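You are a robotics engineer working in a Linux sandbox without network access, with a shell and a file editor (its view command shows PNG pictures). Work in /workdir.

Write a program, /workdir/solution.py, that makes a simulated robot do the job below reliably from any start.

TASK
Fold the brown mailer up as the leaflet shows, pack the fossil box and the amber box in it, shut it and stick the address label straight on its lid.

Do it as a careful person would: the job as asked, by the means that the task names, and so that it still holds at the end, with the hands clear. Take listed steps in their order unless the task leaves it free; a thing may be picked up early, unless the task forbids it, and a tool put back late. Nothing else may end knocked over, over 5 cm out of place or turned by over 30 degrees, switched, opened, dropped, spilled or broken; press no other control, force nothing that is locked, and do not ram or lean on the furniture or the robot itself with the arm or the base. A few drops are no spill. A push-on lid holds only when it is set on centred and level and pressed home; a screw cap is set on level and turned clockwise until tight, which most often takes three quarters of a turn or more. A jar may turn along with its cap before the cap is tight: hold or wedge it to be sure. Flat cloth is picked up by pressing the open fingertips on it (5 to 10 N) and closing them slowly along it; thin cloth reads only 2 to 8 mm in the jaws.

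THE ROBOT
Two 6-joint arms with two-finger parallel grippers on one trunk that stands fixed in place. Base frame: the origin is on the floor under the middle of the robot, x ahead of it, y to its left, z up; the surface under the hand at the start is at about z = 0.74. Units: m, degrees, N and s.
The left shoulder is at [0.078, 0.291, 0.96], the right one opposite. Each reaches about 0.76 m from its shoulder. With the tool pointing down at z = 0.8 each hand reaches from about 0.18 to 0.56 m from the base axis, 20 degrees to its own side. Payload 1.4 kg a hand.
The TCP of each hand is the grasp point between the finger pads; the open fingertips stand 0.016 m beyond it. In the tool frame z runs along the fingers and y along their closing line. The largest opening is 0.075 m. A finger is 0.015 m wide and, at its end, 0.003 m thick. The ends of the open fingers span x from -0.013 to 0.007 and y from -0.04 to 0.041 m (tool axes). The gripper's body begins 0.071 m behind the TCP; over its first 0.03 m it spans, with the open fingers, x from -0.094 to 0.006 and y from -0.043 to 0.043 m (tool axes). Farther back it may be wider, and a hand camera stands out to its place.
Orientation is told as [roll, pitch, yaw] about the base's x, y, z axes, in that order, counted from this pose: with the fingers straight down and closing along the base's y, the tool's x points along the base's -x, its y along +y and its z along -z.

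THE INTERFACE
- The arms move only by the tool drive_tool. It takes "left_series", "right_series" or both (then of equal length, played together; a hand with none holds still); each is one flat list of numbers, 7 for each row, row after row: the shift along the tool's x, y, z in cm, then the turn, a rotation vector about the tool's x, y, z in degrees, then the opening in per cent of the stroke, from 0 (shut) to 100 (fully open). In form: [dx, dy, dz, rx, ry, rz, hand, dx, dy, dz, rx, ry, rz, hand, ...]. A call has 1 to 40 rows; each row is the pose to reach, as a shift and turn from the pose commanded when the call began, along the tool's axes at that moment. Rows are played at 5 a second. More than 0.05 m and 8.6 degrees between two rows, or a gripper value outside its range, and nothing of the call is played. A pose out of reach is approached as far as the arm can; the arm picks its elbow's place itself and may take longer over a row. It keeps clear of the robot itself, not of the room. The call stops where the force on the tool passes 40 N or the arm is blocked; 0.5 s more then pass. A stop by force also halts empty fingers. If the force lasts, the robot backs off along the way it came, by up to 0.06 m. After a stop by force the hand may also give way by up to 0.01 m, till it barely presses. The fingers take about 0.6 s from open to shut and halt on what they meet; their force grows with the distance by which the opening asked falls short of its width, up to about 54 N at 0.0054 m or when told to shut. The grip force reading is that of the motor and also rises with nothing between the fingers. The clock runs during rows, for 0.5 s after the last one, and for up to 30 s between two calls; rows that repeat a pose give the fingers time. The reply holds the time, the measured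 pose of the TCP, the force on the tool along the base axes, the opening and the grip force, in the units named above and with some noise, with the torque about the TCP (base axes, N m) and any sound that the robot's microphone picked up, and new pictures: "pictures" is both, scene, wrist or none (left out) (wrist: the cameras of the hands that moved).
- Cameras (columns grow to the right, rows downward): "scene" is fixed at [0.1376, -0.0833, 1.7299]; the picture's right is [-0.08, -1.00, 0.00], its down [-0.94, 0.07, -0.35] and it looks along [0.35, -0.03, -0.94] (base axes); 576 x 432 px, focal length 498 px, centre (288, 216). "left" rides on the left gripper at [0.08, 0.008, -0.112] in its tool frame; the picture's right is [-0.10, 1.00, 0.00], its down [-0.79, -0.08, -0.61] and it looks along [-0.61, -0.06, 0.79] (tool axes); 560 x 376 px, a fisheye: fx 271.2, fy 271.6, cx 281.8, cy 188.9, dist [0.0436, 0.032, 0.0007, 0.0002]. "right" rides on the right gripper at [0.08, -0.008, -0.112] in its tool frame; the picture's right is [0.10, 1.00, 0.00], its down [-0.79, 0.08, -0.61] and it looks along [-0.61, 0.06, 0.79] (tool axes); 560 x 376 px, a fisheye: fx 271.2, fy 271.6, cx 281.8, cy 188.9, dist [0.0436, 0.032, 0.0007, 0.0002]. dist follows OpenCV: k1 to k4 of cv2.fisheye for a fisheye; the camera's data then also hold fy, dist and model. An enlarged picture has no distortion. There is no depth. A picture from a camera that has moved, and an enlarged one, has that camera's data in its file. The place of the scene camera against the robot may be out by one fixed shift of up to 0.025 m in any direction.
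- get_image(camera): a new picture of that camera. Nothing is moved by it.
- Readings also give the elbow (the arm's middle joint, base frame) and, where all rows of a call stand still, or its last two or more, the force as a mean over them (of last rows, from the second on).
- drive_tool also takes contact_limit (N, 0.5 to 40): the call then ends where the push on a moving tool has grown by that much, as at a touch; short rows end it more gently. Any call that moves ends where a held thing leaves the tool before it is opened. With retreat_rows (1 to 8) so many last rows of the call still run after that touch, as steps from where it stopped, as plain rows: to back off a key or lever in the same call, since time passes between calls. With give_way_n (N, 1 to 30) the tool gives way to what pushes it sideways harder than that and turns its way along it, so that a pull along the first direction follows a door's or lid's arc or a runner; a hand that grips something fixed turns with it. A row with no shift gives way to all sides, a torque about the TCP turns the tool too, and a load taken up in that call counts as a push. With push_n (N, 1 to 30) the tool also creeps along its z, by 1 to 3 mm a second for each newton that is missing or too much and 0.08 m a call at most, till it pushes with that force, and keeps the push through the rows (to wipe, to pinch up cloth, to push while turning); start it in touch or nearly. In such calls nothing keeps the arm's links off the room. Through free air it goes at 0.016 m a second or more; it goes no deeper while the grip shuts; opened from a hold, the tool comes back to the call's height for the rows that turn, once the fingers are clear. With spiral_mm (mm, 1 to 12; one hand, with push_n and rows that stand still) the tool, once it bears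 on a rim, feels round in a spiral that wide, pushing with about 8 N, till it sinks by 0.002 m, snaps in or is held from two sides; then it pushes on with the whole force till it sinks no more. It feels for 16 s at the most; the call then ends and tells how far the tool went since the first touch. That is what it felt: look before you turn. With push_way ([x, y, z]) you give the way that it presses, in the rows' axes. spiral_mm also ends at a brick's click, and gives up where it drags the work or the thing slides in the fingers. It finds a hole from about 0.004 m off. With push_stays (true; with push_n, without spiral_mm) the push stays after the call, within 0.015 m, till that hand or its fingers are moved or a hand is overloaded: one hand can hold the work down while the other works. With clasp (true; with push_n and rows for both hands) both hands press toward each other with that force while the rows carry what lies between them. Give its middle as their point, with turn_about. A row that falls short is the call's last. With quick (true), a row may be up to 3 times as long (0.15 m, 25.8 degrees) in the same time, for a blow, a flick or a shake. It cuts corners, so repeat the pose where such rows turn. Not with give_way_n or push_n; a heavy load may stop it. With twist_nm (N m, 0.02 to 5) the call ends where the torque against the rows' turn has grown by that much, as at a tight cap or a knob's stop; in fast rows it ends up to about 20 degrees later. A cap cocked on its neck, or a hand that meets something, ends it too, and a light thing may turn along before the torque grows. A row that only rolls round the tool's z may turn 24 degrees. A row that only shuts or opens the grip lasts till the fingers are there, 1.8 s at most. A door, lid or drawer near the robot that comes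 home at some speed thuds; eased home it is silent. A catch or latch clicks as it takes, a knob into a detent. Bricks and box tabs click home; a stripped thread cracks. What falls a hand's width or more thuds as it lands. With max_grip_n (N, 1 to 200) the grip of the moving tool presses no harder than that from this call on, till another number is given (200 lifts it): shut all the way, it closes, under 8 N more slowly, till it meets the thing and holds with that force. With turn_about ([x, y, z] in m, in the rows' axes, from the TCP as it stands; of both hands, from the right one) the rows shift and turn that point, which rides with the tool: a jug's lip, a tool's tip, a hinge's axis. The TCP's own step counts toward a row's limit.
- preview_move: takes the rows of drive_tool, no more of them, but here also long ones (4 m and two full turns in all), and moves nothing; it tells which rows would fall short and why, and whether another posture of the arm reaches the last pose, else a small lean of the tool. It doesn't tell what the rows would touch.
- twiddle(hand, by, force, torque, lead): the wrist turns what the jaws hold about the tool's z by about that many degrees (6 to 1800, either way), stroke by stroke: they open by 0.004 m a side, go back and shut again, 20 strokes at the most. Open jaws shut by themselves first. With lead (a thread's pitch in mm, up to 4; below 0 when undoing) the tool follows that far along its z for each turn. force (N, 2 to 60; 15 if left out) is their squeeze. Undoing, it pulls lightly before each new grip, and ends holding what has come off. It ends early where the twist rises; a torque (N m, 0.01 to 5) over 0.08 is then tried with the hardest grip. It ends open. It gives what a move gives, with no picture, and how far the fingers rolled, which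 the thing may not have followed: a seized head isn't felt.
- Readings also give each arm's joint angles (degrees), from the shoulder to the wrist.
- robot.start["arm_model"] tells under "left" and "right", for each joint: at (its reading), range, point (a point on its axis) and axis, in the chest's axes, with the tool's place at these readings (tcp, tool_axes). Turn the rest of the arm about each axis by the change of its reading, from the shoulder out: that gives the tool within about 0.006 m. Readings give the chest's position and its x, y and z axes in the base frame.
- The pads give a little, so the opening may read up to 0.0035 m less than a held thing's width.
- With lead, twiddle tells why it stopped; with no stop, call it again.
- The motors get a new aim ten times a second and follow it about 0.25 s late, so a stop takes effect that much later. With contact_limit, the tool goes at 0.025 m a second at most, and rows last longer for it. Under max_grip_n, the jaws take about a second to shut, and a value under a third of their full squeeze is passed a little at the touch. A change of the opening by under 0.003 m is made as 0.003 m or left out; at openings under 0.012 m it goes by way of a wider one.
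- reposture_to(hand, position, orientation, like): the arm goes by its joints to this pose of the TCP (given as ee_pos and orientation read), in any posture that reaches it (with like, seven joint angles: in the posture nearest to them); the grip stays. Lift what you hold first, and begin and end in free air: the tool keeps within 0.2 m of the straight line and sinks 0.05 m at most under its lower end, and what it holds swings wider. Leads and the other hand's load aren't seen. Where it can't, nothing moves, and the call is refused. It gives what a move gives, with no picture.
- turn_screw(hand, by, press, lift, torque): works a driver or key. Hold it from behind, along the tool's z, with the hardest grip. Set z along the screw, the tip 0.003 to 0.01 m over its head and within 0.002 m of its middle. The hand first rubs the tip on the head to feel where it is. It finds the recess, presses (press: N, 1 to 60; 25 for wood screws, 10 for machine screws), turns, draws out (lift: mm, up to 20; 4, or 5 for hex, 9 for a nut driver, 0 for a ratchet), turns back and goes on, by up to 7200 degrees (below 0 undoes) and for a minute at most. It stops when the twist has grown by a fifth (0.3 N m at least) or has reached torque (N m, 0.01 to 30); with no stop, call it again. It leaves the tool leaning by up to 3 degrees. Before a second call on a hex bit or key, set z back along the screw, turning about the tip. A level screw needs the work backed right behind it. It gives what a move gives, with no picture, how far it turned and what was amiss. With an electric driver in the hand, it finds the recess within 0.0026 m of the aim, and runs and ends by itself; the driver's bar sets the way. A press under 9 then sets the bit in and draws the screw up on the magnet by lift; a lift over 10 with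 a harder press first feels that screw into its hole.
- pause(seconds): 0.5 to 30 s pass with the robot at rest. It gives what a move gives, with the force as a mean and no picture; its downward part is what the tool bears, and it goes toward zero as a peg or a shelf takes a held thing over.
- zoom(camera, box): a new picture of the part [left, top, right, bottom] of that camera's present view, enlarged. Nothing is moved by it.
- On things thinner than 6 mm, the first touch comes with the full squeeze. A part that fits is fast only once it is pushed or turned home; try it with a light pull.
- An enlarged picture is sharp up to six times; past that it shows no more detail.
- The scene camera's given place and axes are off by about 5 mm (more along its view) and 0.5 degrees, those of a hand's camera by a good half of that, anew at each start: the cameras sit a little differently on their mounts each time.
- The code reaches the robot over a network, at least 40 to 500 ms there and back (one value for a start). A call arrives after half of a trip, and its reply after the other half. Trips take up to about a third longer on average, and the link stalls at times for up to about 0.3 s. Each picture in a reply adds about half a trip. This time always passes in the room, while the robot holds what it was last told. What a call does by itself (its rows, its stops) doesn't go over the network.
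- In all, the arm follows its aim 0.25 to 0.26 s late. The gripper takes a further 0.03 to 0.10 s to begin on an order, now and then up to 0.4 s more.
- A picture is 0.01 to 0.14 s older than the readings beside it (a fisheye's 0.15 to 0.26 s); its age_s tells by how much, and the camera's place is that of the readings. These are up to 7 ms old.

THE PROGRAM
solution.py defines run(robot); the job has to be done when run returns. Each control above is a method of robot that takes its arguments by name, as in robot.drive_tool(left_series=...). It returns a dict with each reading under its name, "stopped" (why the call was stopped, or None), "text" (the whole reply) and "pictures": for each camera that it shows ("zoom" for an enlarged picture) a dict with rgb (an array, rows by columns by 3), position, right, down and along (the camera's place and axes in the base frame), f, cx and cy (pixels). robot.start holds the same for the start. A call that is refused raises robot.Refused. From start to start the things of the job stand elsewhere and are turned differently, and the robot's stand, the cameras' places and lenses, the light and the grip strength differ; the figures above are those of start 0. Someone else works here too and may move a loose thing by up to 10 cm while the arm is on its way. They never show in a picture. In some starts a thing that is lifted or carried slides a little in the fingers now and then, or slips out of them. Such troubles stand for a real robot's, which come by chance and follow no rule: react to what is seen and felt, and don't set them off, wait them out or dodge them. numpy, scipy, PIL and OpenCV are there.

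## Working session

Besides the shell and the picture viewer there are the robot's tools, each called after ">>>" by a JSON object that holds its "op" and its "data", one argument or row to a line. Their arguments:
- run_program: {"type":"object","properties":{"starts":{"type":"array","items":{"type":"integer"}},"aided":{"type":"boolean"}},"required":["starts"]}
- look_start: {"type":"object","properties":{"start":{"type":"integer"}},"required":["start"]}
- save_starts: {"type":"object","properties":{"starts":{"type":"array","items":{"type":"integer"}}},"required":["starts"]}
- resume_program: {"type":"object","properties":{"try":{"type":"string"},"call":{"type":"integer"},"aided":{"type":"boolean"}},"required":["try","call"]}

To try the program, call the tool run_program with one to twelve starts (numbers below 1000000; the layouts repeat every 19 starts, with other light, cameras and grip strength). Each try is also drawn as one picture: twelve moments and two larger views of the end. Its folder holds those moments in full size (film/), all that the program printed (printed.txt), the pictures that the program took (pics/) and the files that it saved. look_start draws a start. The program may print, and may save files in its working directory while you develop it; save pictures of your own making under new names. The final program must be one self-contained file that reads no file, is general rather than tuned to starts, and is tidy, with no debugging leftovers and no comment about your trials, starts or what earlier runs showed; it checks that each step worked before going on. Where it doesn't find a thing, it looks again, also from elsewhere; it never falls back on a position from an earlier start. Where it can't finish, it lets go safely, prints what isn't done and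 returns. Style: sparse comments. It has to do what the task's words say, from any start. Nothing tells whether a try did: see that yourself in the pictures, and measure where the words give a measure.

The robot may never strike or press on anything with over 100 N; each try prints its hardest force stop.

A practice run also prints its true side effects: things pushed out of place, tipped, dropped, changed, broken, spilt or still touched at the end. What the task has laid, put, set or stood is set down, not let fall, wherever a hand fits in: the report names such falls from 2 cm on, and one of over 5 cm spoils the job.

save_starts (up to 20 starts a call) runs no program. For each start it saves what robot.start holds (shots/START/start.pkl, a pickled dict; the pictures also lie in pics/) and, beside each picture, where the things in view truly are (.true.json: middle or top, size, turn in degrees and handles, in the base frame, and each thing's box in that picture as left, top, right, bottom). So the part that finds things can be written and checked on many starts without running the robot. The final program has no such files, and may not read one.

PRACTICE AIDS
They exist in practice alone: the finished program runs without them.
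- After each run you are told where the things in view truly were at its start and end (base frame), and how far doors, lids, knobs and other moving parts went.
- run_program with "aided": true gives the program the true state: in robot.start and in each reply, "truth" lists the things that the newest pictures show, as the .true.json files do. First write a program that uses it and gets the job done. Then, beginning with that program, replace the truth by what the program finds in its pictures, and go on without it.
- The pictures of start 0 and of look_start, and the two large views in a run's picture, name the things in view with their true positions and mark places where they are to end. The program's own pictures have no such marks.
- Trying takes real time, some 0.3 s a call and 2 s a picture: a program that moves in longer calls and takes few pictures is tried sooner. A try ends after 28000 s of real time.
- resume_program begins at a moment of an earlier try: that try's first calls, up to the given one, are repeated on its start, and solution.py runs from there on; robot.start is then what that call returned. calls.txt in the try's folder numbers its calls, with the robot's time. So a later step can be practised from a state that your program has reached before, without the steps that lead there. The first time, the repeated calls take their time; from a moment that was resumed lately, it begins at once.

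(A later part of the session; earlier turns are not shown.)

View /workdir/runs/103_start1015/film.png

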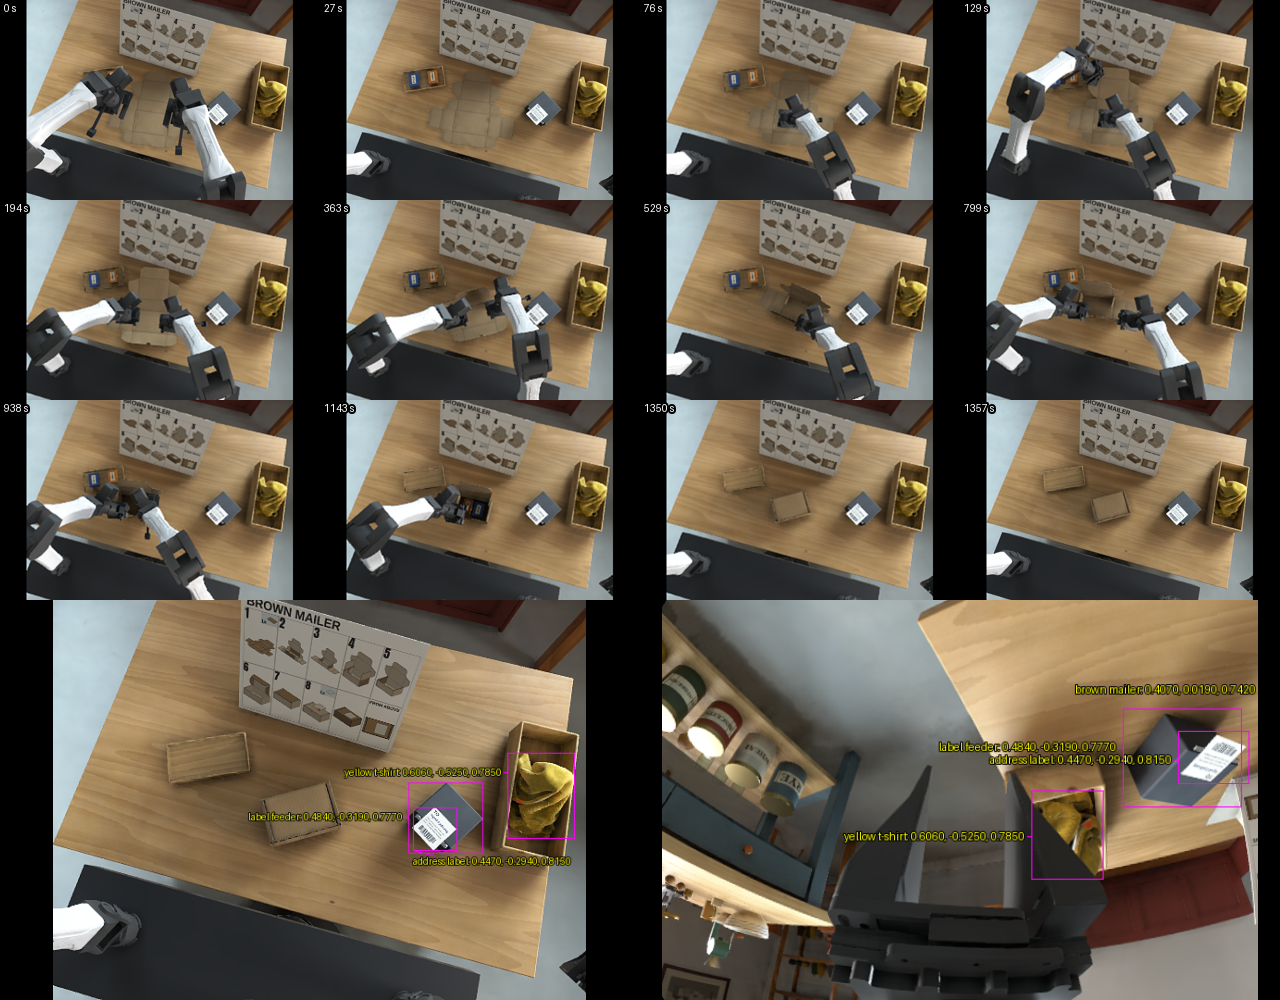

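```bash
cd /workdir; sed -n '330,$p' job.py
```

```text
    b.carrying.add(LEFT);b.move(LEFT,at(25,g=0),step=12);held();b.move(LEFT,at(85,190,g=0))
def put_box(b,thing=FOSSIL,Y=-28):
    """Sets the held box down in the mailer; tells whether it is then seen there."""
    width=SIZE[thing][1];held=partial(b.check_pinch,LEFT,width-6,width+4);at=lambda X,z,*grip:box_grip((X,Y,z),*grip);outside=box_grip((-45,170,185))
    b.swing(LEFT,outside);held();b.move(LEFT,at(-20,90),free=1);held();sight(b,LEFT)
    b.move(LEFT,[at(-5,55),at(-3,12)],step=12);held();b.move(LEFT,at(-3,6,0,2),step=4,hold=2);b.carrying.clear();b.move(LEFT,at(-3,6,width+5,1),hold=6)
    b.move(LEFT,[box_grip(p,width+5) for p in((-5,Y*.85,40),(-25,Y*.7,90))],step=15,max_grip_n=200)
    b.expect_thing(*app(b.M,(3,Y,0))[:2],b.x[2],TABLE+CARD);seen=b.look(LEFT,thing);b.move(LEFT,outside.but(g=width+5),step=15);b.aside();return seen
def make_way(b):
    """Brings the mailer to where the hand gets into it, and past it to the boxes."""
    waiting=[thing for thing in(FOSSIL,AMBER) if thing in b.places and not in_mailer(b,thing)]
    b.reserved=[app(b.M@w.T(),HULL) for thing in waiting for w in over_box(b,b.places[thing],*best_grip(b,thing))]
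    settle(b,[partial(put_box,Y=Y) for Y in(-28,31)],enough=14);b.reserved=[]
    free_hands(b)
def pack(b,thing,Y):
    """Puts a box into the mailer, and tells how far to the left it lies there."""
    def step():
        if not b.carrying:
            make_way(b);find(b,thing)
            if in_mailer(b,thing):return
            make_way(b);take_box(b,thing)
        seen=put_box(b,thing,Y);b.places[thing]=b.place(thing)
        if not seen:
            '# The walls may hide it; it is only fetched again if it shows outside.'
            with suppress(Trouble):find(b,thing)
    attempt(b,f'packing the {thing}',step,lambda:in_mailer(b,thing),5);return(inv(b.M)@b.places.pop(thing))[1,3]
'# Shutting the lid'
def fold_wing(b,h):
    take_front(b,-h);lid=table((0,0),(14,10),(60,8),(90,2),(160,-4))
    turn_ear(b,h,'wing',lambda a:lid(a)[0],table((0,15,12,-45),(45,15,15,-45),(90,0,42,-40),(160,-10,56,-27)),40,121,160,80,.5)
def bend_tuck(b,h,top=76,lean=42):
    take_front(b,-h);upright=fold({'back':90})['tuck']
    def at(a,g=0,out=0,M=0):
        w=W(h,app(upright,[244+out*np.cos(rad(lean)),48+out*np.sin(rad(lean)),CARD/2]),(-90,lean,0),g)
        return w.moved(fold({**b.ang,'tuck':a})['tuck']@inv(upright)).but(F=(M/103,0,0))
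    a0=b.ang['tuck'];b.swing(h,[at(a0,44,70).but([-40,h*70,0]),at(a0,44,50)]);sight(b,h);b.move(h,at(a0,44),step=12,free=1);b.move(h,at(a0),hold=3);b.check_pinch(h);rest=.6*(top-10);b.expect(12,tuck=rest)
    b.move(h,[at(a,M=170) for a in np.linspace(max(a0,14),top,4)]);b.wait(6)
    b.move(h,[at(rest),at(rest,30),at(rest,30,50)],step=15);b.expect(3,lid=0);b.look(h);b.aside(h);b.survey()
def on_corner(h,p,tilt,g,side,F=(0,0,0)):
    w=W(h,p,(-90,25,0),g,side,F);R=Ry(-tilt)@w.R;return w.but(-2.5*R[:,2],R=R)
def corner(b,lid,tuck,off=0,Y=24,r=35):
    """A point on the tuck flap and one on the lid, on either side of their crease, and the two hinges."""
    T=fold({**b.ang,'lid':lid,'tuck':tuck});return app(T['tuck'],[216+r,Y,-off]),app(T['lid'],[216-r,Y,0]),app(T['lid'],[(112.9,Y,0),(216,Y,0)])
def lead_in(b,h,last=68):
    """Grips the corner of lid and tuck flap, and leads the flap in behind the front wall."""
    def press(lid,tuck,tilt,g,moments=(0,0),off=0):
        p,_,hinges=corner(b,lid,tuck,off);Fx,Fz=np.linalg.solve(np.cross([0,-1,0],p-hinges)[:,::2],moments);return on_corner(h,p,tilt,g,-1,(Fx,0,Fz))
    def grip(lid):
        front,rear,hinges=corner(b,lid,118);p=(front+rear)/2;d=rear-front;x,_,z=hinges[0]-p;down=min(4.5,200/x)
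        return on_corner(h,p,np.degrees(np.arctan2(d[2],d[0])),norm(d),0,((200-down*x)/z,0,-down))
    clear=lambda off:press(b.ang['lid'],b.ang['tuck'],0,66,off=off)
    b.swing(h,[clear(12).but([-30,h*130,30]),clear(12).but(UP*30)]);b.expect(4,lid=b.ang['lid']);sight(b,h);b.move(h,clear(10),step=15,free=1)
    a0=b.ang['tuck'];lid=b.ang['lid']+12;first=[clear(0),press(lid,a0+10,0,66,(170,45))]
    bend=[press(lid,a,(60-a)/3,66-(a-60)/5,(170,165*min(1,(a-a0)/(.8*a0+10)))) for a in np.linspace(a0+25,110,4)];b.move(h,first+bend,step=6,hold=2)
    b.move(h,grip(lid),step=7,hold=3);b.expect(6,tuck=74)
    if b.error(h)[2]>12:raise Trouble('the tuck flap does not fold')
    b.move(h,[grip(a) for a in np.linspace(lid,last,5)[1:]],step=7);b.expect(10,lid=15)
    if b.error(h)[2]>18:b.move(h,[grip(40),grip(22)],step=10);raise Trouble('the lid does not go down')
    if b.error(h)@(.5,0,1)>1:b.move(h,grip(last).but(F=b.force(h)*[1,0,1]),hold=2)
def steady(b,h):
    """Holds the mailer down by a fingertip on its side wall."""
    press_down(b,h,'side wall',(-20,83,LID+1),(0,15,-38),14,0,(0,-1.5),1)
    if b.error(h)[2]<-11:raise Trouble('the finger slips off the side wall')
def shut(b,h):
    """Leads the tuck flap in, unless it is in already, and presses the lid down."""
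    home=lambda lid,tilt,g,F:on_corner(h,corner(b,lid,90)[1],tilt,g,1,(0,0,-F))
    if b.ang['lid']<55:steady(b,-h)
    try:
        if b.ang['lid']<55:lead_in(b,h)
        else:b.swing(h,home(55,14,46,0))
        b.move(h,[home(70,16,44,5),home(73,9,58,5),home(81,4,64,5),home(90,0,66,6)],step=7)
        if b.error(h)[2]>20:raise Trouble('the lid does not go down')
        b.move(h,home(90,0,66,14),hold=5);b.wait(10);b.expect(10,lid=90-np.clip(b.error(h)[2],0,50));b.expect(3,tuck=88)
    finally:
        w=b.now(h).slack().but(g=66);b.move(h,[w.but(UP*5),w.but(UP*max(205-w.p[2],5))],step=20);b.aside(h)
        if -h in b.holding:lift_off(b,-h,30);b.aside(-h)
def lid_is_shut(b):
    """Tells whether the scene camera's picture fits a shut lid, and no better an open one."""
    share=find_mailer(b);kept=b.x.copy(),b.P.copy()
    if share<.42:
        b.expect(10,lid=15,tuck=74)
        if find_mailer(b)>share+.08:return False
        b.x[:],b.P=kept
    return share>0 and b.ang['lid']>84
'# The label'
def slope(a): return np.array([-np.cos(rad(a)),0,np.sin(rad(a))])
ADDRESS=frame(p=(3,-20,LID));BAR=np.array([-12.5,0,0]);BITE=14
def label_grip(O,tilt): return lambda p,g=0:P(p,Ry(tilt)@np.c_[[0,1,0],UP,[1,0,0]],g,-1).moved(O)
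def pinch_path(O,tilt):
    w=label_grip(O,tilt);at=lambda a:BAR+25*slope(a)-BITE*slope(tilt)
    peel=[w(BAR+[du,0,dz]+(25-BITE)*slope(tilt)) for du,dz in((1,12),(8,32),(16,56),(5,95))]
    return [w(at(0)+[-16,0,55],60),w(at(0)+[-16,0,-1],60)]+[w(at(tilt*k),60) for k in(0,.33,.67)]+[w(at(tilt),g) for g in range(60,-1,-10)]+peel
def take_label(b):
    """Gets a finger under the label's free end, pinches it and peels it off."""
    find(b,LABEL);path=lambda tilt:pinch_path(inv(b.M)@b.place(LABEL),tilt);tilt=max(range(30,76,9),key=lambda t:ease(b,RIGHT,path(t),b.obstacles[1:2])-t*.45);b.swing(RIGHT,path(tilt)[0],free=1)
    for k in(1,2):sight(b,RIGHT,LABEL);b.move(RIGHT,path(tilt)[k],step=7,free=1)
    b.look(RIGHT,LABEL);b.move(RIGHT,path(tilt)[3:-4],step=4,hold=3,max_grip_n=200);b.move(RIGHT,path(tilt)[-4:],step=10);b.carrying.add(RIGHT)
def lay_label(b,tilt=48):
    """Lays the label down from its far end, holds it there, and draws the finger out from under it."""
    grip=label_grip(ADDRESS,tilt);at=lambda far,middle,z=0:grip([37.5,0,z]+25*slope(tilt*far)+25*slope(tilt*middle)+(25-BITE)*slope(tilt))
    b.swing(RIGHT,at(1,1,60),free=1)
    if b.survey(LABEL)>.8:b.carrying.clear();raise Trouble('the label is still on the feeder')
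    if not b.look(RIGHT):find_mailer(b)
    b.move(RIGHT,at(1,1,12),step=8,free=1);b.look(RIGHT)
    b.move(RIGHT,[at(1,1),at(.5,.67),at(0,.33),at(0,0),at(0,0).but(F=-UP*1.5)],step=4,hold=2)
    try:press_down(b,LEFT,'label',(32,7,LID),(-48,18,-32),7,0)
    except Trouble:b.aside(LEFT)
    b.carrying.clear();w=at(0,0).but(g=14);b.move(RIGHT,w,hold=2);b.move(RIGHT,[w.but([-12,0,-3]),w.but([-28,0,0],F=(-3,0,0)),w.but([-40,0,25],F=(-3,0,0))],step=4)
    b.aside(RIGHT);b.aside(LEFT)
def label_on_lid(b):
    """Looks for the label on the lid, and notes where it lies."""
    find_mailer(b);score,*p=spot_address(b.picture('scene'),b.scene(),b.M@frame(p=UP*LID));b.places[LABEL]=frame(b.M[:3,:3],[*p,TABLE+LID]);return score>.65
def smooth_label(b,h):
    X,Y=np.clip((inv(b.M)@b.places[LABEL])[:2,3],(-20,-45),(20,45));at=lambda u,z,F=0:W(h,(X+u,h*Y,LID+z),(0,20,0),40,0,(0,0,-F))
    b.swing(h,at(25,50),free=1);sight(b,h)
    for u in(25,0,-25):b.move(h,[at(u,20),at(u,8)]);b.move(h,[at(u,0),at(u,0,5)],step=5,hold=2);lift_off(b,h,20)
    b.aside()
'# The job'
def do(step,*hands): return [partial(step,h=h) for h in hands]
def crease_steps(h): return do(crease_back,h)+do(crease_front,h)
def raise_steps(h): return do(raise_back,h)+do(press_back,h)
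def handier(b,steps,later=lambda h:[]):
    """The hand that has more room for some steps, and needs less moving of the mailer for them."""
    plans={h:best_place(b,steps(h),steps(h)+later(h)) for h in HAND};return max(HAND,key=lambda h:plans[h][0]-b.distance(plans[h][1])/20)
def survey_table(b): attempt(b,'finding the mailer',lambda:look_round(b))
def crease_walls(b):
    h=handier(b,crease_steps,raise_steps);make_room(b,crease_steps(h),crease_steps(h)+raise_steps(h))
    work(b,'creasing the back wall',crease_back,h,lambda:b.ang['back']>14)
    work(b,'creasing the front wall',crease_front,h,lambda:b.ang['front']>11,4);b.aside()
def stand_back(b):
    h=handier(b,raise_steps);make_room(b,raise_steps(h))
    work(b,'raising the back wall',raise_back,h,lambda:b.ang['back']>58)
    work(b,'setting the back wall',press_back,h,lambda:b.ang['back']>72)
def stand_front(b):
    both=lambda h:do(raise_front,h)+side_steps(-h);h=handier(b,lambda h:do(raise_front,h),both);make_room(b,do(raise_front,h),both(h))
    work(b,'raising the front wall',raise_front,h)
def first_side(b): fold_side(b,-next(iter(b.holding)))
def second_side(b):
    h=LEFT if 'outerR' in b.fixed else RIGHT;let_go(b,h);work(b,'holding the front wall',take_front,-h);fold_side(b,h)
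def pack_boxes(b): pack(b,AMBER,31 if pack(b,FOSSIL,-28)<0 else -35);find_mailer(b)
def fold_lid(b):
    for h in(RIGHT,LEFT):
        let_go(b,h);work(b,'holding the front wall',take_front,-h);make_room(b,do(fold_wing,h))
        fold_over(b,f'folding the {HAND[h]} wing',fold_wing,h,'wing',88,78)
    make_room(b,do(bend_tuck,LEFT)+do(shut,LEFT)+[lay_label])
    work(b,'bending the tuck flap',bend_tuck,LEFT,lambda:b.ang['tuck']>25)
def shut_lid(b):
    def step():
        if b.ang['lid']<25:settle(b,do(shut,LEFT),enough=5)
        free_hands(b);shut(b,LEFT)
    attempt(b,'shutting the lid',step,lambda:lid_is_shut(b),4);b.fix(lid=91,tuck=88,wingL=92,wingR=92)
def label_lid(b):
    def step():
        if not b.carrying:settle(b,[lay_label],enough=8);take_label(b)
        lay_label(b)
    attempt(b,'sticking the label on',step,lambda:label_on_lid(b))
    h=max(HAND,key=lambda h:comfort_here(b,do(smooth_label,h)));attempt(b,'pressing the label down',lambda:smooth_label(b,h))
STAGES=[('finding the things',survey_table),('creasing the walls',crease_walls),('standing the back wall up',stand_back),('standing the front wall up',stand_front),('folding the first side',first_side),('folding the second side',second_side),('packing the boxes',pack_boxes),('folding the wings and the tuck flap',fold_lid),('shutting the lid',shut_lid),('sticking the label on',label_lid)]
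def give_up(b):
    """Sets down a box that is still held, and takes both hands away."""
    b.holding.clear()
    if LEFT in b.carrying:
        with suppress(Trouble):w=b.put_back.moved(inv(b.M));b.swing(LEFT,[w.but(UP*80,g=0),w.but(g=0),w],hold=3)
    b.carrying.clear()
    for h in HAND:withdraw(b,h)
def run(robot):
    b=Rig(robot)
    for k,(_,stage) in enumerate(STAGES):
        try:stage(b)
        except(Unfinished,Trouble,robot.Refused,np.linalg.LinAlgError) as reason:
            print(f'Gave up: {reason}.');print('Not done:',', '.join(what for what,_ in STAGES[k:]));give_up(b);return
    print('The mailer is folded, packed, shut and labelled.')
```

```bash
cd /workdir; cat core.py
```

```text
'# The robot'
LEFT,RIGHT=1,-1;HAND={LEFT:'left',RIGHT:'right'}
DOWN=np.diag([-1.,1,-1]);JI=[0,1,3,4,5,6]
STIFF=np.array([80,80,80,10,10,10.])
FLEX=rad([.06,.05,.07,.5,.3,.2]);PLAY=rad([-.19,-.05,-.05,0,-.1,-.1]);QMID=np.array([0,.7,1.5,.7,1.57,0])
ARM_SIGMA=np.r_[rad([1.8]*6),rad([.8]*6),FLEX*.7,rad([.3,.25,.25,.4,.35,.35]),[.7]*3,[1.]*3]
SCENE,CREASES,THING,STATES=slice(3,9),slice(69,85),85,88;ARM={LEFT:9,RIGHT:39}
class Trouble(Exception):
    """A move or a look went wrong."""
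class Kin:
    """One arm's kinematics, without its third joint, which stays at zero."""
    def __init__(s,m):
        chest=np.array([0,0,960.])
        s.at=rad(m['at'])[JI]; s.lim=rad(m['range'])[JI]
        s.pt=np.array(m['point'])[JI]*1000+chest; s.ax=unit(np.array(m['axis'])[JI])
        U,_,V=np.linalg.svd(np.array(m['tool_axes']).T); s.T=frame(U@V,np.array(m['tcp'])*1000+chest)
    def fk(s,q):
        R=np.eye(3);t=np.zeros(3);P=[];A=[]
        for pt,ax,Ri in zip(s.pt,s.ax,Rv(s.ax*(q-s.at)[:,None])):
            P.append(R@pt+t);A.append(R@ax);t=t+R@(pt-Ri@pt);R=R@Ri
        return frame(R,t)@s.T,np.array(P),np.array(A)
    def solve(s,T):
        """Joint angles for tool poses, in closed form."""
        T0,pt,ax=s.fk(rad([0,0,90,0,90,0]));centre=np.array([pt[4,0],*pt[5,1:]]);upper,fore=(pt[2:4]-pt[1:3])[:,::2]@[1,1j]
        w=T[...,:3,:3]@app(inv(T0),centre)+T[...,:3,3]-pt[0];heading=np.arctan2(w[...,1],w[...,0])
        x,z=(Rv(-UP*heading.reshape(-1,1)).reshape(T[...,:3,:3].shape)@T[...,:3,k,None] for k in(0,2));x,z=x[...,0],z[...,0]
        pitch=np.arctan2(-z[...,2],z[...,0]);down=np.stack([-np.sin(pitch),0*pitch,-np.cos(pitch)],-1)
        d=np.hypot(w[...,0],w[...,1])+1j*w[...,2]-(pt[1]-pt[0])[::2]@[1,1j]-(centre[0]-pt[3,0])*np.exp(-1j*pitch)
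        bend=np.arccos(np.clip((abs(d)**2-abs(upper)**2-abs(fore)**2)/2/abs(upper*fore),-1,1))
        q2=np.angle(upper/d*(1+abs(fore/upper)*np.exp(-1j*bend)));q3=bend-np.angle(upper/fore)
        return np.stack([heading*ax[0,2],q2,q3+np.pi/2,pitch-q2-q3,np.pi/2+np.arcsin(np.clip(z[...,1],-1,1))*ax[4,2],np.arctan2(dot(np.cross(down,x),z),dot(down,x))[...,0]*ax[5,0]],-1)
    def room(s,q):
        """Roughly how many mm the tool is from a joint's limit or the arm's full stretch."""
        return np.minimum(3*np.degrees(np.minimum(q-s.lim[:,0],s.lim[:,1]-q).min(-1)),510*(.995-np.cos(q[...,2]/2-rad(7))))
    def within(s,q,margin):
        """Keeps angles off the joints' limits, and the arm off its full stretch."""
        q=q+max(rad(28+margin)-q[2],0)*np.array([0,-.5,1,-.5,0,0]);return np.clip(q,s.lim[:,0]+rad(margin),s.lim[:,1]-rad(margin))
    def ik(s,T,q=None):
        q=s.solve(T) if q is None else q.copy()
        for _ in range(15):
            T0,P,A=s.fk(q);J=np.vstack([np.cross(A,T0[:3,3]-P).T,A.T*200])
            e=np.r_[T[:3,3]-T0[:3,3],rv(T[:3,:3]@T0[:3,:3].T)*200]
            if np.abs(e).max()<.01:break
            d=np.linalg.solve(J.T@J+10*np.eye(6),J.T@e);q=s.within(q+d*min(1,.4/np.abs(d).max()),-4)
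        return q,norm(e)<15
    def loads(s,q,p,F):
        """The joint torques of the arm's weight, and of a force at a point."""
        T,P,A=s.fk(q);g=np.zeros(6)
        for m,c,k in((1.2,(P[1]+P[2])/2,2),(1,(P[2]+P[3])/2,3),(.45,P[3]*.3+P[4]*.7,4),(.4,P[5],5),(.7,app(T,[-40,0,-90]),6)):
            g[:k]-=np.cross(A[:k],c-P[:k])[:,2]*m*.0098
        return g,np.cross(A,p-P)@F/1000
def tipoff(g,side): return np.array([-2,side*g/2,16.])
class P:
    """A fingertip's place (side 0: between both), the tool's rotation, the opening and the force."""
    def __init__(s,p,R,g=0,side=0,F=(0,0,0)): s.p=np.array(p,float);s.R=R;s.g=g;s.side=side;s.F=np.array(F,float)
    def T(s): return frame(s.R,s.p-s.R@tipoff(s.g,s.side))
    def moved(s,M): return P(app(M,s.p),M[:3,:3]@s.R,s.g,s.side,M[:3,:3]@s.F)
    def on(s,side): return s.but(p=app(s.T(),tipoff(s.g,side)),side=side)
    def at(s,T): return s.but(p=app(T,tipoff(s.g,s.side)),R=T[:3,:3])
    def to(s,o,t): return P(s.p+(o.p-s.p)*t,s.R@Rv(rv(s.R.T@o.R)*t),s.g+(o.g-s.g)*t,o.side,s.F+(o.F-s.F)*t)
    def but(s,d=0,**k): return P(**{**vars(s),'p':s.p+d,**k})
    def slack(s): return s.but(F=(0,0,0))
def W(h,p,o,g=0,side=0,F=(0,0,0)):
    """A pose of the left hand with o = yaw, pitch and roll, mirrored for the right one."""
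    m=np.array([1,h,1]);return P(m*p,Rz(h*o[0])@Rx(h*o[2])@Ry(-o[1])@DOWN,g,h*side,m*F)
def screws(A,Pt,C): return np.vstack([(np.cross(A,C[:3,3]-Pt)@C[:3,:3]).T,(A@C[:3,:3]).T*200])
def shifts(A,C): return np.vstack([(A@C[:3,:3]).T,np.zeros((3,len(A)))])
class Arm:
    """One soft arm: where its tool truly is, and what to command for a wanted pose and force."""
    def __init__(s,h,start,x):
        s.name=HAND[h];s.K=Kin(start['arm_model'][s.name]);s.x=x;s.dir=np.zeros(6);s.tau=np.zeros(6);s.read(start)
        s.goal=P([0,0,0],DOWN,min(s.w,75));s.cmd=s.Tr;s.here();s.lag=np.tile(rad([.28,.85,.65,.55,.45,.45]),(2,1))
        s.mount=inv(s.Tr)@Cam(start['pictures'][s.name]).T;s.mount[:3,3]=80,8*h,-112
    def read(s,r):
        s.Tr=frame(Rot.from_euler('xyz',r[s.name+'_orientation'],degrees=True).as_matrix()@DOWN,np.array(r[s.name+'_ee_pos'])*1000)
        s.w=r[s.name+'_gripper_width']*1000;s.q=s.K.ik(s.Tr,rad(r[s.name+'_joint angles'])[JI])[0]
    def slip(s,q):
        """True minus read joint angles, their derivative by the calibration, and the force's torques."""
        g,t=s.K.loads(q,s.goal.p,s.goal.F);B=np.hstack([np.diag(v) for v in(np.ones(6),q-QMID,g-t,np.ones(6))])
        return B@s.x[:24]+FLEX*(g-t)+PLAY*s.dir,B,t
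    def pose(s): return s.K.fk(s.q+s.slip(s.q)[0])
    def here(s): s.qt=s.q+s.slip(s.q)[0];s.goal=s.goal.at(s.pose()[0])
    def force(s):
        T,Pt,A=s.pose();p=s.goal.at(T).p;J=np.cross(A,p-Pt)
        return s.goal.F+np.linalg.solve(J.T@(J/STIFF[:,None])/1000,s.goal.p-p)
    def camera(s):
        """The hand camera's pose, and its derivative by the calibration."""
        T,Pt,A=s.pose();tip=frame(p=[0,0,16]);C=T@tip@twist(s.x[24:])@inv(tip)@s.mount;R=T[:3,:3]
        return C,np.c_[screws(A,Pt,C)@s.slip(s.q)[1],shifts(R.T,C),screws(R.T,app(T,[0,0,16]),C)/200]
    def aim(s,w):
        """The pose to command, and the wanted pose with no more force than the arm can strain for."""
        q,ok=s.K.ik(w.T(),s.qt);s.goal=w;t=s.slip(q)[2];strain=norm(s.K.fk(q+t/STIFF)[0][:3,3]-w.T()[:3,3])
        if not ok:raise Trouble(f'{w.p.round()} is out of reach for the {s.name} arm')
        if strain>111:return s.aim(w.but(F=w.F*108/strain))
        s.dir=np.clip(s.dir+(q-s.qt+.15*(t-s.tau)/STIFF)/rad(.1),-1,1);s.qt=q;s.tau=t
        d,_,t=s.slip(q-s.slip(q)[0]);s.qd=q-d
        return s.K.fk(s.K.within(s.qd+s.dir*np.where(s.dir>0,*s.lag)+t/STIFF,.5))[0],w
def named(h,**ang): return {(k if k in PANELS else k+'LR'[h<0]):a for k,a in ang.items()}
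def listed(path): return path if isinstance(path,list) else[path]
def shortened(last,rows):
    """Splits the rows that step farther than the robot allows."""
    out={h:[] for h in rows}
    for row in zip(*rows.values()):
        steps=[inv(last[h])@T for h,(T,_) in zip(rows,row)];n=int(max(max(norm(D[:3,3])/48,norm(rv(D[:3,:3]))/rad(8.3)) for D in steps))+1
        for h,D,(T,w) in zip(rows,steps,row):out[h]+=[(last[h]@frame(Rv(rv(D[:3,:3])*t),D[:3,3]*t),w) for t in np.arange(1,n+1)/n];last[h]=T
    return out
def numbers(start,rows):
    """Rows in the form that drive_tool takes."""
    steps=[(inv(start)@T,w.g) for T,w in rows]
    return [float(v) for D,g in steps for v in(*D[:3,3]/10,*np.degrees(rv(D[:3,:3])),np.clip(g/.75,0,100))]
def row_count(v,w,step):
    """How many rows it takes from one pose to the next."""
    turn=np.degrees(norm(rv(v.R.T@w.R)));shift=norm(w.T()[:3,3]-v.T()[:3,3])
    return int(np.ceil(max(1,norm(w.p-v.p)/step,turn/5.5,norm(w.F-v.F)/2.5,shift/32)))
class Rig:
    """The robot, with one Kalman filter for the mailer, a thing in view and the cameras' and arms' errors."""
    def __init__(s,robot):
        s.r=robot;s.x=np.zeros(STATES);s.P=np.diag(np.r_[1,1,1,[14]*3,[1.7]*3,ARM_SIGMA,ARM_SIGMA,[.3]*16,1,1,1]**2)
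        s.A={h:Arm(h,robot.start,s.x[k:k+30]) for h,k in ARM.items()};s.eye=Cam(robot.start['pictures']['scene'])
        s.fixed=set();s.holding={};s.carrying=set();s.clicks=0;s.obstacles=[];s.put_back=None;s.edge=0;s.foot=TABLE;s.places={};s.reserved=[]
        s.parked={h:parking(h,a.K,s.eye.T[:3,3]) for h,a in s.A.items()}
    @property
    def M(s): return frame(Rv(UP*s.x[2]),[*s.x[:2],TABLE])
    @property
    def ang(s): return dict(zip(HINGES,s.x[CREASES]))
    def angle(s,h,name): return s.ang[name if name in PANELS else name+'LR'[h<0]]
    def place(s,thing): return frame(Rv(UP*s.x[THING+2]),[*s.x[THING:THING+2],s.foot]) if thing else s.M
    def scene(s): return s.eye.T@twist(s.x[SCENE])
    def now(s,h): return s.A[h].goal.moved(inv(s.M))
    def tip(s,h): a=s.A[h];return app(inv(s.M)@a.pose()[0],tipoff(a.w,a.goal.side))
    def error(s,h): return s.tip(h)-s.now(h).p
    def force(s,h): return s.M[:3,:3].T@s.A[h].force()
    def wait(s,seconds): s.r.pause(seconds=seconds)
    def assume(s,k,values,sd):
        k=k+np.arange(len(values));s.x[k]=values;s.P[k]=0;s.P[:,k]=0;s.P[k,k]=np.square(sd)
    def expect(s,sd,h=LEFT,**ang):
        for name,a in named(h,**ang).items():s.assume(CREASES.start+HINGES.index(name),[a],sd)
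    def fix(s,h=LEFT,**ang): s.expect(.05,h,**ang);s.fixed=s.fixed|set(named(h,**ang))
    def expect_thing(s,x,y,yaw,foot): s.assume(THING,[x,y,yaw],[6,6,.1]);s.foot=foot
    def distance(s,places): return norm((places-s.x[:3])*[1,1,120],axis=-1)
    def doubt(s,mm): s.P[:3,:3]+=np.diag([mm,mm,mm/100])**2
    def fit(s,cam,C,Jc,loose,thing):
        """Updates the filter from a picture of the mailer or a thing; returns the share of outline found."""
        O=s.place(thing);k=THING if thing else 0;n=7 if thing else 22;J=np.zeros((n,STATES));y0=np.zeros(n);extra=np.r_[[25.]*6,np.zeros(n-6)]
        J[:6]=Jc;J[:6,k:k+2]=shifts(np.eye(3)[:2],C);J[:6,k+2:k+3]=screws(UP[None],O[:3,3],C)
        if not thing:
            free=np.array([name not in s.fixed for name in HINGES]);J[6:,CREASES]=np.eye(16);y0[6:]=s.x[CREASES];extra[6:]=2*free-.2;s.P[CREASES,CREASES]+=np.diag(free*.3)
        spread=lambda:J@s.P@J.T+np.eye(n)*.25;S=spread()+np.diag(extra)
        y,H,hits,share=fit_thing(cam,inv(C)@O,y0,S,thing) if thing else fit_mailer(cam,inv(C)@O,y0,S)
        if hits<15 or share<.27:return 0
        pull=(H+inv(S))@(y-y0)
        for i in range(8):
            S=spread();dy=np.linalg.solve(H+inv(S),pull)
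            if dy[:6]@inv(S[:6,:6])@dy[:6]<9:break
            s.P+=np.diag(loose**2)*1.6**i
        S=spread();dy=np.linalg.solve(H+inv(S),pull);G=s.P@J.T@inv(S);s.x+=G@dy;s.P-=G@(S-inv(H+inv(S)))@G.T;s.P=(s.P+s.P.T)/2
        return share
    def picture(s,camera): return Cam(s.r.get_image(camera=camera)['pictures'][camera])
    def look(s,h,thing=None):
        k=ARM[h];C,Ja=s.A[h].camera();J=np.zeros((6,STATES));J[:,k:k+30]=-Ja;loose=np.zeros(STATES);loose[k:k+30]=ARM_SIGMA*np.repeat([.05,.1,.2,.7,.3],6)
        return s.fit(s.picture(HAND[h]),C,J,loose,thing)
    def survey(s,thing=None):
        """Measures the mailer or a thing in an enlarged scene picture."""
        half=np.array([4,3])*(16.25 if thing else 32.5);middle=app(inv(s.scene())@s.place(thing),(0,0,0) if thing else(40,0,30))
        u=np.clip(s.eye.px(middle),half,s.eye.rgb.shape[1::-1]-half);cam=Cam(s.r.zoom(camera='scene',box=np.r_[u-half,u+half].tolist())['pictures']['zoom'])
        C=s.scene()@inv(s.eye.T)@cam.T;J=np.zeros((6,STATES));loose=np.zeros(STATES);k=THING if thing else 0;loose[k:k+3]=1.5,1.5,rad(.7);axes=s.eye.T[:3,:3].T
        J[:,SCENE]=-np.hstack([shifts(axes,C),screws(axes,s.eye.T[:3,3],C)/200]);return s.fit(cam,C,J,loose,thing)
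    def check_mount(s,h):
        """Corrects the hand camera's place by where it sees the fingers."""
        a=s.A[h];place,error,score=camera_place(Cam(s.r.zoom(camera=a.name,box=[175,70,390,285])['pictures']['zoom']),a.mount,a.w)
        if error<1.5 and score>.25:a.mount[:3,3]=place
    def anchor(s,h):
        """Makes the commanded pose a known one again."""
        a=s.A[h];a.cmd=a.Tr;orientation=Rot.from_matrix(a.Tr[:3,:3]@DOWN).as_euler('xyz',degrees=True)
        with suppress(s.r.Refused):a.read(s.r.reposture_to(hand=a.name,position=(a.Tr[:3,3]/1000).tolist(),orientation=orientation.tolist(),like=np.degrees(np.insert(a.q,2,0)).tolist()))
    def play(s,rows,**options):
        """Drives rows of (commanded pose, wanted pose) for each hand, and goes on after harmless stops."""
        stops=0
        while all(rows.values()):
            rows=shortened({h:s.A[h].cmd for h in rows},rows)
            series={HAND[h]+'_series':numbers(s.A[h].cmd,R[:40]) for h,R in rows.items()}
            reply=s.r.drive_tool(**series,**options);text=reply['text'];s.clicks+=''.join(re.findall('heard:.*',text)).count('click')
            stop=re.search(r'stopped in row (\d+) \((\w+) hand',text);by_holder=bool(stop) and stop[2]+'_series' not in series
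            harmless=bool(stop) and stops<4 and(by_holder or 'left the tool' in text);n=int(stop[1]) if harmless else 40
            for a in s.A.values():a.read(reply)
            for h,R in rows.items():s.A[h].cmd,s.A[h].goal=R[:n][-1];rows[h]=R[n-harmless:]
            if reply['stopped'] or 'out of reach' in text:
                held={h:s.now(h) for h in s.holding if h not in rows};stops+=1
                for h,a in s.A.items():s.anchor(h);a.goal=a.goal.slack();a.here()
                for h,w in held.items():s.bear(h,w.but(F=w.F*(1-.12*by_holder)),s.holding[h])
                if not harmless:raise Trouble(reply['stopped'] or 'a hand could not get to its pose')
    def go(s,paths,step=30,hold=0,free=0,**options):
        """Moves hands through poses in the mailer's frame; free: they end in the air, showing their lag."""
        paths={h:[w.moved(s.M) for w in listed(path)] for h,path in paths.items()};legs=list(zip(*paths.values()));rows={h:[] for h in paths}
        for k,leg in enumerate(legs):
            pairs=[((rows[h][-1] if k else s.A[h].goal).on(w.side),w) for h,w in zip(paths,leg)]
            n=max(row_count(v,w,step) for v,w in pairs)
            last=k==len(legs)-1;times=np.r_[1:n,[n-.35,n-.1] if last and step>10 else[],[n]*(1+hold*last)]/n
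            for h,(v,w) in zip(paths,pairs):rows[h]+=[v.to(w,t) for t in times]
        for h in paths:
            a=s.A[h];k=ARM[h]+18+np.arange(6);keep=np.exp(-norm(a.K.solve(rows[h][-1].T())-a.qt)/.6)
            s.x[k]*=keep;s.P[k]*=keep;s.P[:,k]*=keep;s.P[k,k]+=ARM_SIGMA[18:24]**2*(1-keep**2)
        try:
            plans={h:copy(s.A[h]) for h in paths};rows={h:[plans[h].aim(w) for w in R] for h,R in rows.items()}
            s.play(rows,**options)
            for h,plan in plans.items():a=s.A[h];a.dir,a.qt,a.qd,a.tau=plan.dir,plan.qt,plan.qd,plan.tau
        except(Trouble,s.r.Refused) as error:
            for h in paths:s.holding.pop(h,None);s.A[h].qt=s.A[h].K.solve(s.A[h].goal.T())
            raise Trouble(str(error)) from None
        for h in paths:
            a=s.A[h]
            if free and norm(s.error(h))>17:raise Trouble(f'something is in the way of the {a.name} hand')
            behind=np.array([a.dir==1,a.dir==-1])*(a.qd-a.q)*a.dir;a.lag=np.clip(a.lag+behind*free,rad(-.2),rad(1.2))
    def move(s,h,path,**options): s.go({h:path},**options)
    def bear(s,h,w,where,**options):
        """Lets a hand hold the mailer down, with less force if the robot stops at that much."""
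        try:s.move(h,w,**options)
        except Trouble:s.move(h,w.but(F=w.F*.8),**options)
        s.holding[h]=where
    def arc(s,h,path):
        """Leads up to a path from above, along a line that is straight in the joints."""
        K=s.A[h].K;path=listed(path);start=s.now(h).slack().but(UP*4);up,over=(w.but(UP*max(130-w.p[2],5)) for w in(start,path[0]))
        joints=lambda w,margin:K.within(K.ik(w.moved(s.M).T())[0],margin);pose=lambda w,q:w.at(inv(s.M)@K.fk(q)[0]);s.holding.pop(h,None)
        q0,q1=joints(up,6),joints(over,6);return [pose(start,joints(start,-3))]+[pose(over if t else up,q0+(q1-q0)*t) for t in np.arange(7)/6]+path
    def swing(s,h,path,**options): s.go({h:s.arc(h,path)},**options)
    def aside(s,*hands):
        out={h:s.parked[h].moved(inv(s.M)).but(g=0 if h in s.carrying else 40) for h in hands or HAND}
        paths={h:s.arc(h,w) for h,w in out.items() if norm(s.now(h).p-w.p)>20}
        if paths:s.go(paths)
        for h in paths:
            if norm(s.tip(h)-out[h].p)>16:s.anchor(h)
    def insist(s,h,least=0):
        """Adds the level force that the fingertip lacks to get to its place."""
        w=s.now(h);ahead=unit(w.F*[1,1,0]);more=(s.force(h)-w.F)*[1,1,0];more+=ahead*max(least-more@ahead,0)
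        s.move(h,w.but(F=w.F+more*2.5/max(norm(more),2.5)),hold=2)
    def check_pinch(s,h,least=1,most=6):
        if not least<s.A[h].w<most:raise Trouble(f'the fingers hold {s.A[h].w:.1f} mm')
class Rehearsal(Rig):
    """Notes the poses that steps would go through, and moves nothing."""
    def __init__(s,b):
        vars(s).update(vars(b),x=b.x.copy(),P=b.P.copy(),A={h:copy(a) for h,a in b.A.items()},holding=dict(b.holding),carrying=set())
        s.poses={h:[b.now(h)]*(h in b.holding) for h in HAND}
    def go(s,paths,**options):
        for h,path in paths.items():s.poses[h]+=listed(path);s.A[h].goal=s.poses[h][-1].moved(s.M)
    def arc(s,h,path): s.holding.pop(h,None);return path
    def tip(s,h): return s.now(h).p
    def force(s,h): return s.now(h).F
    def look(s,*_): return 1
    def survey(s,*_): return 0
    wait=aside=check_pinch=insist=survey
'# Room to move'
def ring(x,y,z): return densify([(*p,z) for p in((x[0],y[0]),(x[1],y[0]),(x[1],y[1]),(x[0],y[1]),(x[0],y[0]))],22)
HULL=np.vstack([ring((-94,6),(-43,43),z) for z in(-55,-101)]+[ring((-80,-8),(-36,36),z) for z in(-135,-170)]+[ring((72,98),(-22,22),z) for z in(-100,-128)]+[[(x,y,z) for x,z in((-95,-40),(-60,-28),(4,-25)) for y in(-25,25)]])
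def block(O,x,y,z): return inv(O@frame(p=np.mean([x,y,z],1))),np.ptp([x,y,z],axis=1)/2
TRUNK=[block(np.eye(4),(-300,175),(-600,600),(0,860))]+[block(np.eye(4),(-300,190),(h*200,h*400),(0,930)) for h in HAND]
OPEN_MAILER=[block(np.eye(4),*size) for size in(((-56,56),(-88,88),(0,64)),((44,66),(-123,123),(0,145)),((40,70),(-76,76),(0,218)))]
def parking(h,K,eye):
    """A pose to wait in, in which the arm hides little of the table from the scene camera."""
    rays=unit(np.array(list(product(range(260,600,30),range(-420,421,40),(TABLE,TABLE+80))))-eye)
    def hidden(w):
        limbs=densify(K.fk(K.solve(w.T()))[1][1:],30);body=np.vstack([limbs,app(w.T(),HULL)])-eye
        radius=np.r_[[55]*len(limbs),[20]*len(HULL)];along=np.maximum(rays@body.T,0);return((body**2).sum(1)-along**2<radius**2).any(1).mean()
    poses=[W(h,p,(yaw,pitch,0)) for p,yaw,pitch in(((200,560,950),30,15),((30,570,950),60,15),((390,410,1080),20,45),((400,290,1080),0,45))]
    return min(poses,key=lambda w:hidden(w)+.04*poses.index(w))
def gap(points,blocks):
    """The least distance of some points from any of these blocks, below 0 inside."""
    points=np.moveaxis(points,-1,0).astype('f4',order='C');least=np.inf
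    for O,half in blocks:
        x,y,z=(abs(np.tensordot(row[:3],points,1)+row[3])-size for row,size in zip(O[:3].astype('f4'),half.astype('f4')))
        least=np.minimum(least,np.maximum(np.maximum(x,y),z).min(-1))
    return least
def ease(b,h,path,blocks=()):
    """The least of a hand's clearance and its joints' room in these poses, 36 mm at most."""
    K=b.A[h].K;T=np.array([w.moved(b.M).T() for w in path]);points=np.vstack([app(t,HULL) for t in T])
    return min(K.room(K.solve(T)).min(),gap(points,[*TRUNK,*blocks]),points[:,2].min()-TABLE,36)
def frames(places): return np.array([frame(Rv(UP*yaw),[x,y,TABLE]) for x,y,yaw in places])
def carried(points,M): return points@M[:,:3,:3].transpose(0,2,1)+M[:,None,:3,3]
def thinned(cloud): return cloud[np.unique(np.round(cloud/12),axis=0,return_index=True)[1]]
def rim(b): return np.vstack([app(T,densify([(*p,0) for p in PANELS[n][3]],20)) for n,T in fold(b.ang).items()])
def comfort(b,steps,places):
    """The ease of some steps at each of these places of the mailer, counting what stands around it."""
    trial=Rehearsal(b)
    for step in steps:step(trial)
    M=frames(places);cloud=[rim(b)*[1,.95,1]];worst=np.minimum(places[:,0]-b.edge-70,36)
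    for h,poses in trial.poses.items():
        if poses:K=b.A[h].K;worst=np.minimum(worst,K.room(K.solve(M[:,None]@np.array([w.T() for w in poses]))).min(1))
        cloud+=[app(w.T(),HULL) for w in poses]+[[w.on(side).p for side in HAND] for w in poses]
    cloud=thinned(np.vstack(cloud));cloud=cloud[(cloud[:,2]<210)&(norm(cloud[:,:2],axis=1)>110)]
    for i in filter(len,np.array_split(np.flatnonzero(worst>-20),20)):
        gaps=[worst[i],gap(carried(cloud,M[i]),b.obstacles)+12,gap(carried(cloud[cloud[:,2]>20],M[i]),TRUNK)]
        if b.reserved:gaps.append(gap(carried(thinned(np.vstack(b.reserved)),inv(M[i])),OPEN_MAILER))
        worst[i]=np.min(gaps,0)
    return np.maximum(worst,-30)
def route(b,goal):
    """Frames from the mailer's place to a goal, on a line that is bowed to keep it off its neighbours."""
    t=np.linspace(0,1,7)[:,None];outline=rim(b);way=lambda bow:frames(b.x[:3]+(goal-b.x[:3])*t+np.sin(np.pi*t)*bow*[1,1,1/120])
    bows=np.array(list(product((0,-20,20),(0,-15,15,-30,30),(0,-15,15))))*min(b.distance(goal)/100,1)
    worth=lambda bow:min(gap(carried(outline,way(bow)[1:-1]),b.obstacles).min(),6)-norm(bow)/10;return way(max(bows,key=worth))
def best_place(b,steps,later=()):
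    """The worth of the best place of the mailer for some steps, and that place."""
    grid=np.stack(np.meshgrid(range(258,472,12),range(-140,161,20),rad(range(-42,43,6)),indexing='ij'),-1);places=grid.reshape(-1,3)
    worth=np.minimum(comfort(b,steps,places),27);around=uniform_filter(worth.reshape(grid.shape[:3]),3,mode='constant').ravel()
    worth=(worth+np.minimum(around,worth))/2-b.distance(places)/50;top=np.argsort(-worth)[:150]
    if later:worth[top]+=.4*np.minimum(comfort(b,later,places[top]),24)
    k=top[worth[top].argmax()];return worth[k],places[k]
```

View /workdir/runs/103_start1018/film.png

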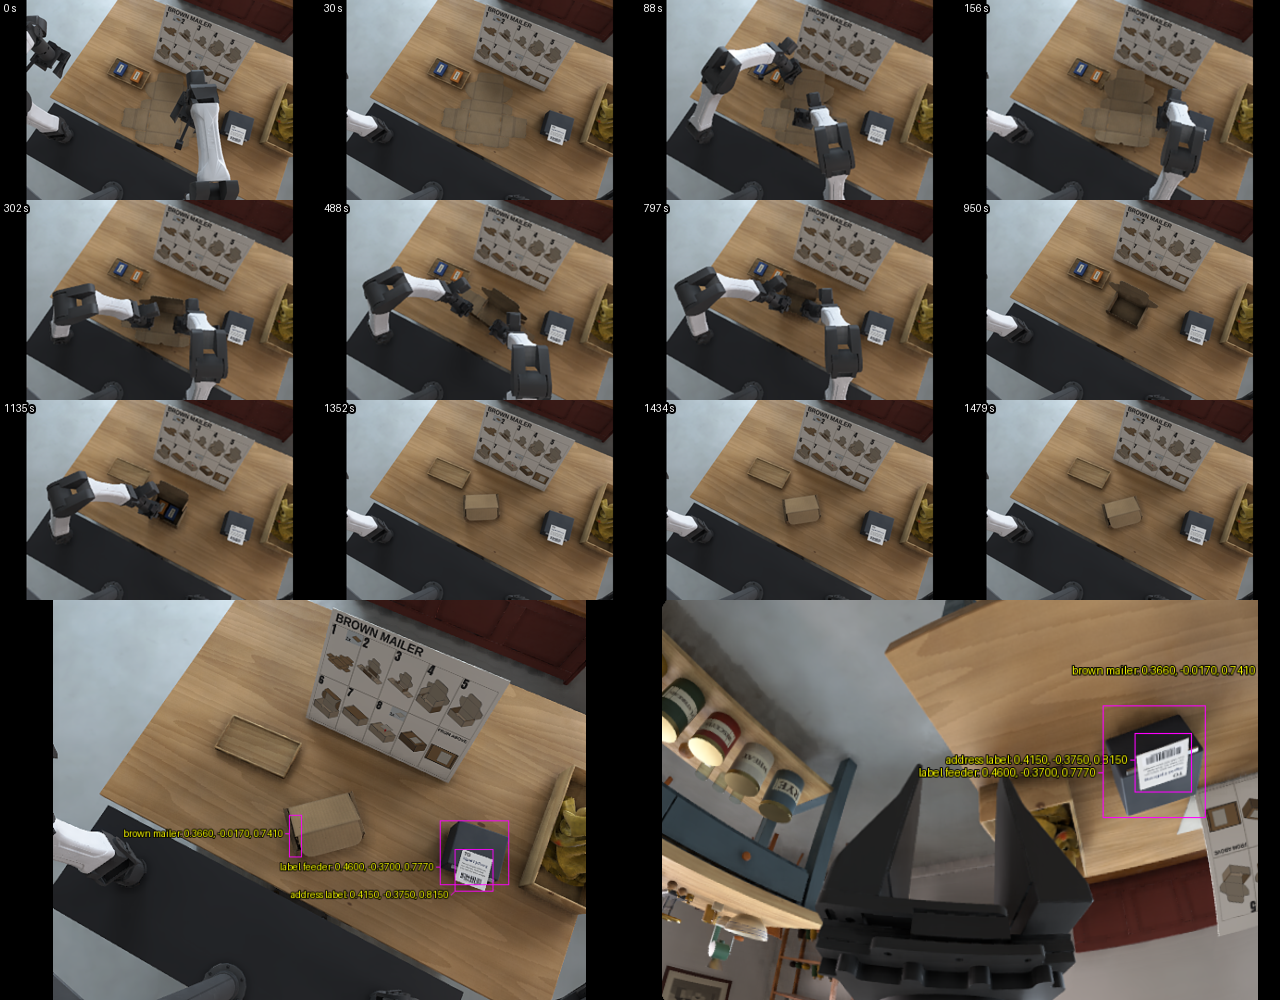

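```bash
cd /workdir; ls runs/103_start1018/pics | grep png | tail -32 | tr '\n' ' '; echo; wc -l runs/103_start1018/calls.txt; tail -90 runs/103_start1018/calls.txt | cut -c1-110; cat mont.py
```

```text
466_zoom.png 467_right.png 470_left.png 476_left.png 478_zoom.png 483_zoom.png 485_right.png 490_left.png 503_zoom.png 504_scene.png 505_zoom.png 506_zoom.png 507_scene.png 508_zoom.png 515_zoom.png 516_scene.png 517_zoom.png 518_zoom.png 519_scene.png 520_zoom.png 527_zoom.png 528_scene.png 529_zoom.png 530_zoom.png 531_scene.png 532_zoom.png 539_zoom.png 540_scene.png 541_zoom.png 542_zoom.png 543_scene.png 544_zoom.png 
491 runs/103_start1018/calls.txt
402 1175.3 s get_image
403 1177.8 s drive_tool
404 1182.6 s drive_tool
405 1184.3 s drive_tool
406 1210.1 s pause
407 1212.6 s drive_tool
408 1214.8 s drive_tool
409 1215.0 s get_image
410 1222.0 s drive_tool
411 1222.2 s zoom
412 1225.8 s drive_tool
413 1228.1 s drive_tool
414 1231.0 s drive_tool
415 1231.3 s zoom
416 1232.2 s get_image
417 1234.3 s drive_tool
418 1240.5 s drive_tool
419 1240.8 s get_image
420 1243.5 s drive_tool
421 1245.8 s drive_tool
422 1250.0 s drive_tool
423 1256.7 s pause
424 1260.5 s drive_tool
425 1260.7 s get_image
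426 1268.4 s drive_tool
427 1268.7 s zoom
428 1272.6 s drive_tool
429 1275.1 s drive_tool
430 1282.9 s drive_tool
431 1283.1 s zoom
432 1290.1 s drive_tool
433 1290.3 s get_image
434 1292.6 s drive_tool
435 1294.0 s drive_tool
436 1296.3 s drive_tool
437 1302.7 s drive_tool
438 1302.9 s get_image
439 1305.3 s drive_tool
440 1309.1 s drive_tool
441 1310.6 s drive_tool
442 1313.9 s drive_tool
443 1316.6 s drive_tool
444 1319.6 s drive_tool
445 1330.3 s pause
446 1334.0 s drive_tool
447 1341.0 s drive_tool
448 1343.6 s drive_tool
449 1350.3 s drive_tool
450 1350.5 s zoom
451 1351.6 s get_image
452 1352.6 s zoom
453 1353.7 s zoom
454 1355.1 s get_image
455 1356.2 s zoom
456 1364.2 s drive_tool
457 1367.3 s drive_tool
458 1370.2 s drive_tool
459 1381.0 s pause
460 1384.8 s drive_tool
461 1391.8 s drive_tool
462 1392.0 s zoom
463 1393.0 s get_image
464 1394.0 s zoom
465 1394.9 s zoom
466 1396.1 s get_image
467 1397.2 s zoom
468 1405.2 s drive_tool
469 1407.8 s drive_tool
470 1410.7 s drive_tool
471 1421.5 s pause
472 1425.2 s drive_tool
473 1432.2 s drive_tool
474 1432.4 s zoom
475 1433.5 s get_image
476 1434.6 s zoom
477 1435.5 s zoom
478 1436.8 s get_image
479 1437.8 s zoom
480 1445.8 s drive_tool
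481 1448.9 s drive_tool
482 1451.9 s drive_tool
483 1462.7 s pause
484 1466.4 s drive_tool
485 1473.4 s drive_tool
486 1473.6 s zoom
487 1474.7 s get_image
488 1475.8 s zoom
489 1476.8 s zoom
490 1478.1 s get_image
491 1479.2 s zoom
import sys,cv2,numpy as np,glob
# mont.py out ncols scale files...
out,nc,sc=sys.argv[1],int(sys.argv[2]),float(sys.argv[3])
fs=sys.argv[4:]
ims=[]
for f in fs:
    im=cv2.imread(f)
    im=cv2.resize(im,None,fx=sc,fy=sc,interpolation=cv2.INTER_AREA if sc<1 else cv2.INTER_CUBIC)
    cv2.putText(im,f.split('/')[-1][:-4],(3,14),0,.5,(0,255,255),1)
    ims.append(im)
H=max(i.shape[0] for i in ims);W=max(i.shape[1] for i in ims)
nr=-(-len(ims)//nc)
o=np.zeros((H*nr,W*nc,3),np.uint8)
for k,im in enumerate(ims): o[k//nc*H:k//nc*H+im.shape[0],k%nc*W:k%nc*W+im.shape[1]]=im
cv2.imwrite(out,o)
```

```bash
cd /workdir; P=runs/103_start1018/pics; python3 mont.py tmp/a.png 3 .75 $P/478_zoom.png $P/483_zoom.png $P/490_left.png $P/503_zoom.png $P/515_zoom.png $P/539_zoom.png; P=runs/103_start1032/pics; ls $P | grep png | tail -42 | tr '\n' ' '
```

```text
152_right.png 155_zoom.png 157_zoom.png 163_zoom.png 166_left.png 167_right.png 171_left.png 172_right.png 174_left.png 175_right.png 177_left.png 178_right.png 181_left.png 182_right.png 185_zoom.png 188_right.png 193_left.png 195_left.png 206_zoom.png 210_right.png 218_right.png 220_zoom.png 224_zoom.png 225_left.png 233_zoom.png 236_right.png 245_right.png 247_zoom.png 249_right.png 256_right.png 257_zoom.png 260_right.png 270_zoom.png 272_right.png 275_right.png 285_zoom.png 287_right.png 289_right.png 300_zoom.png 302_right.png 304_right.png 315_zoom.png 
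```

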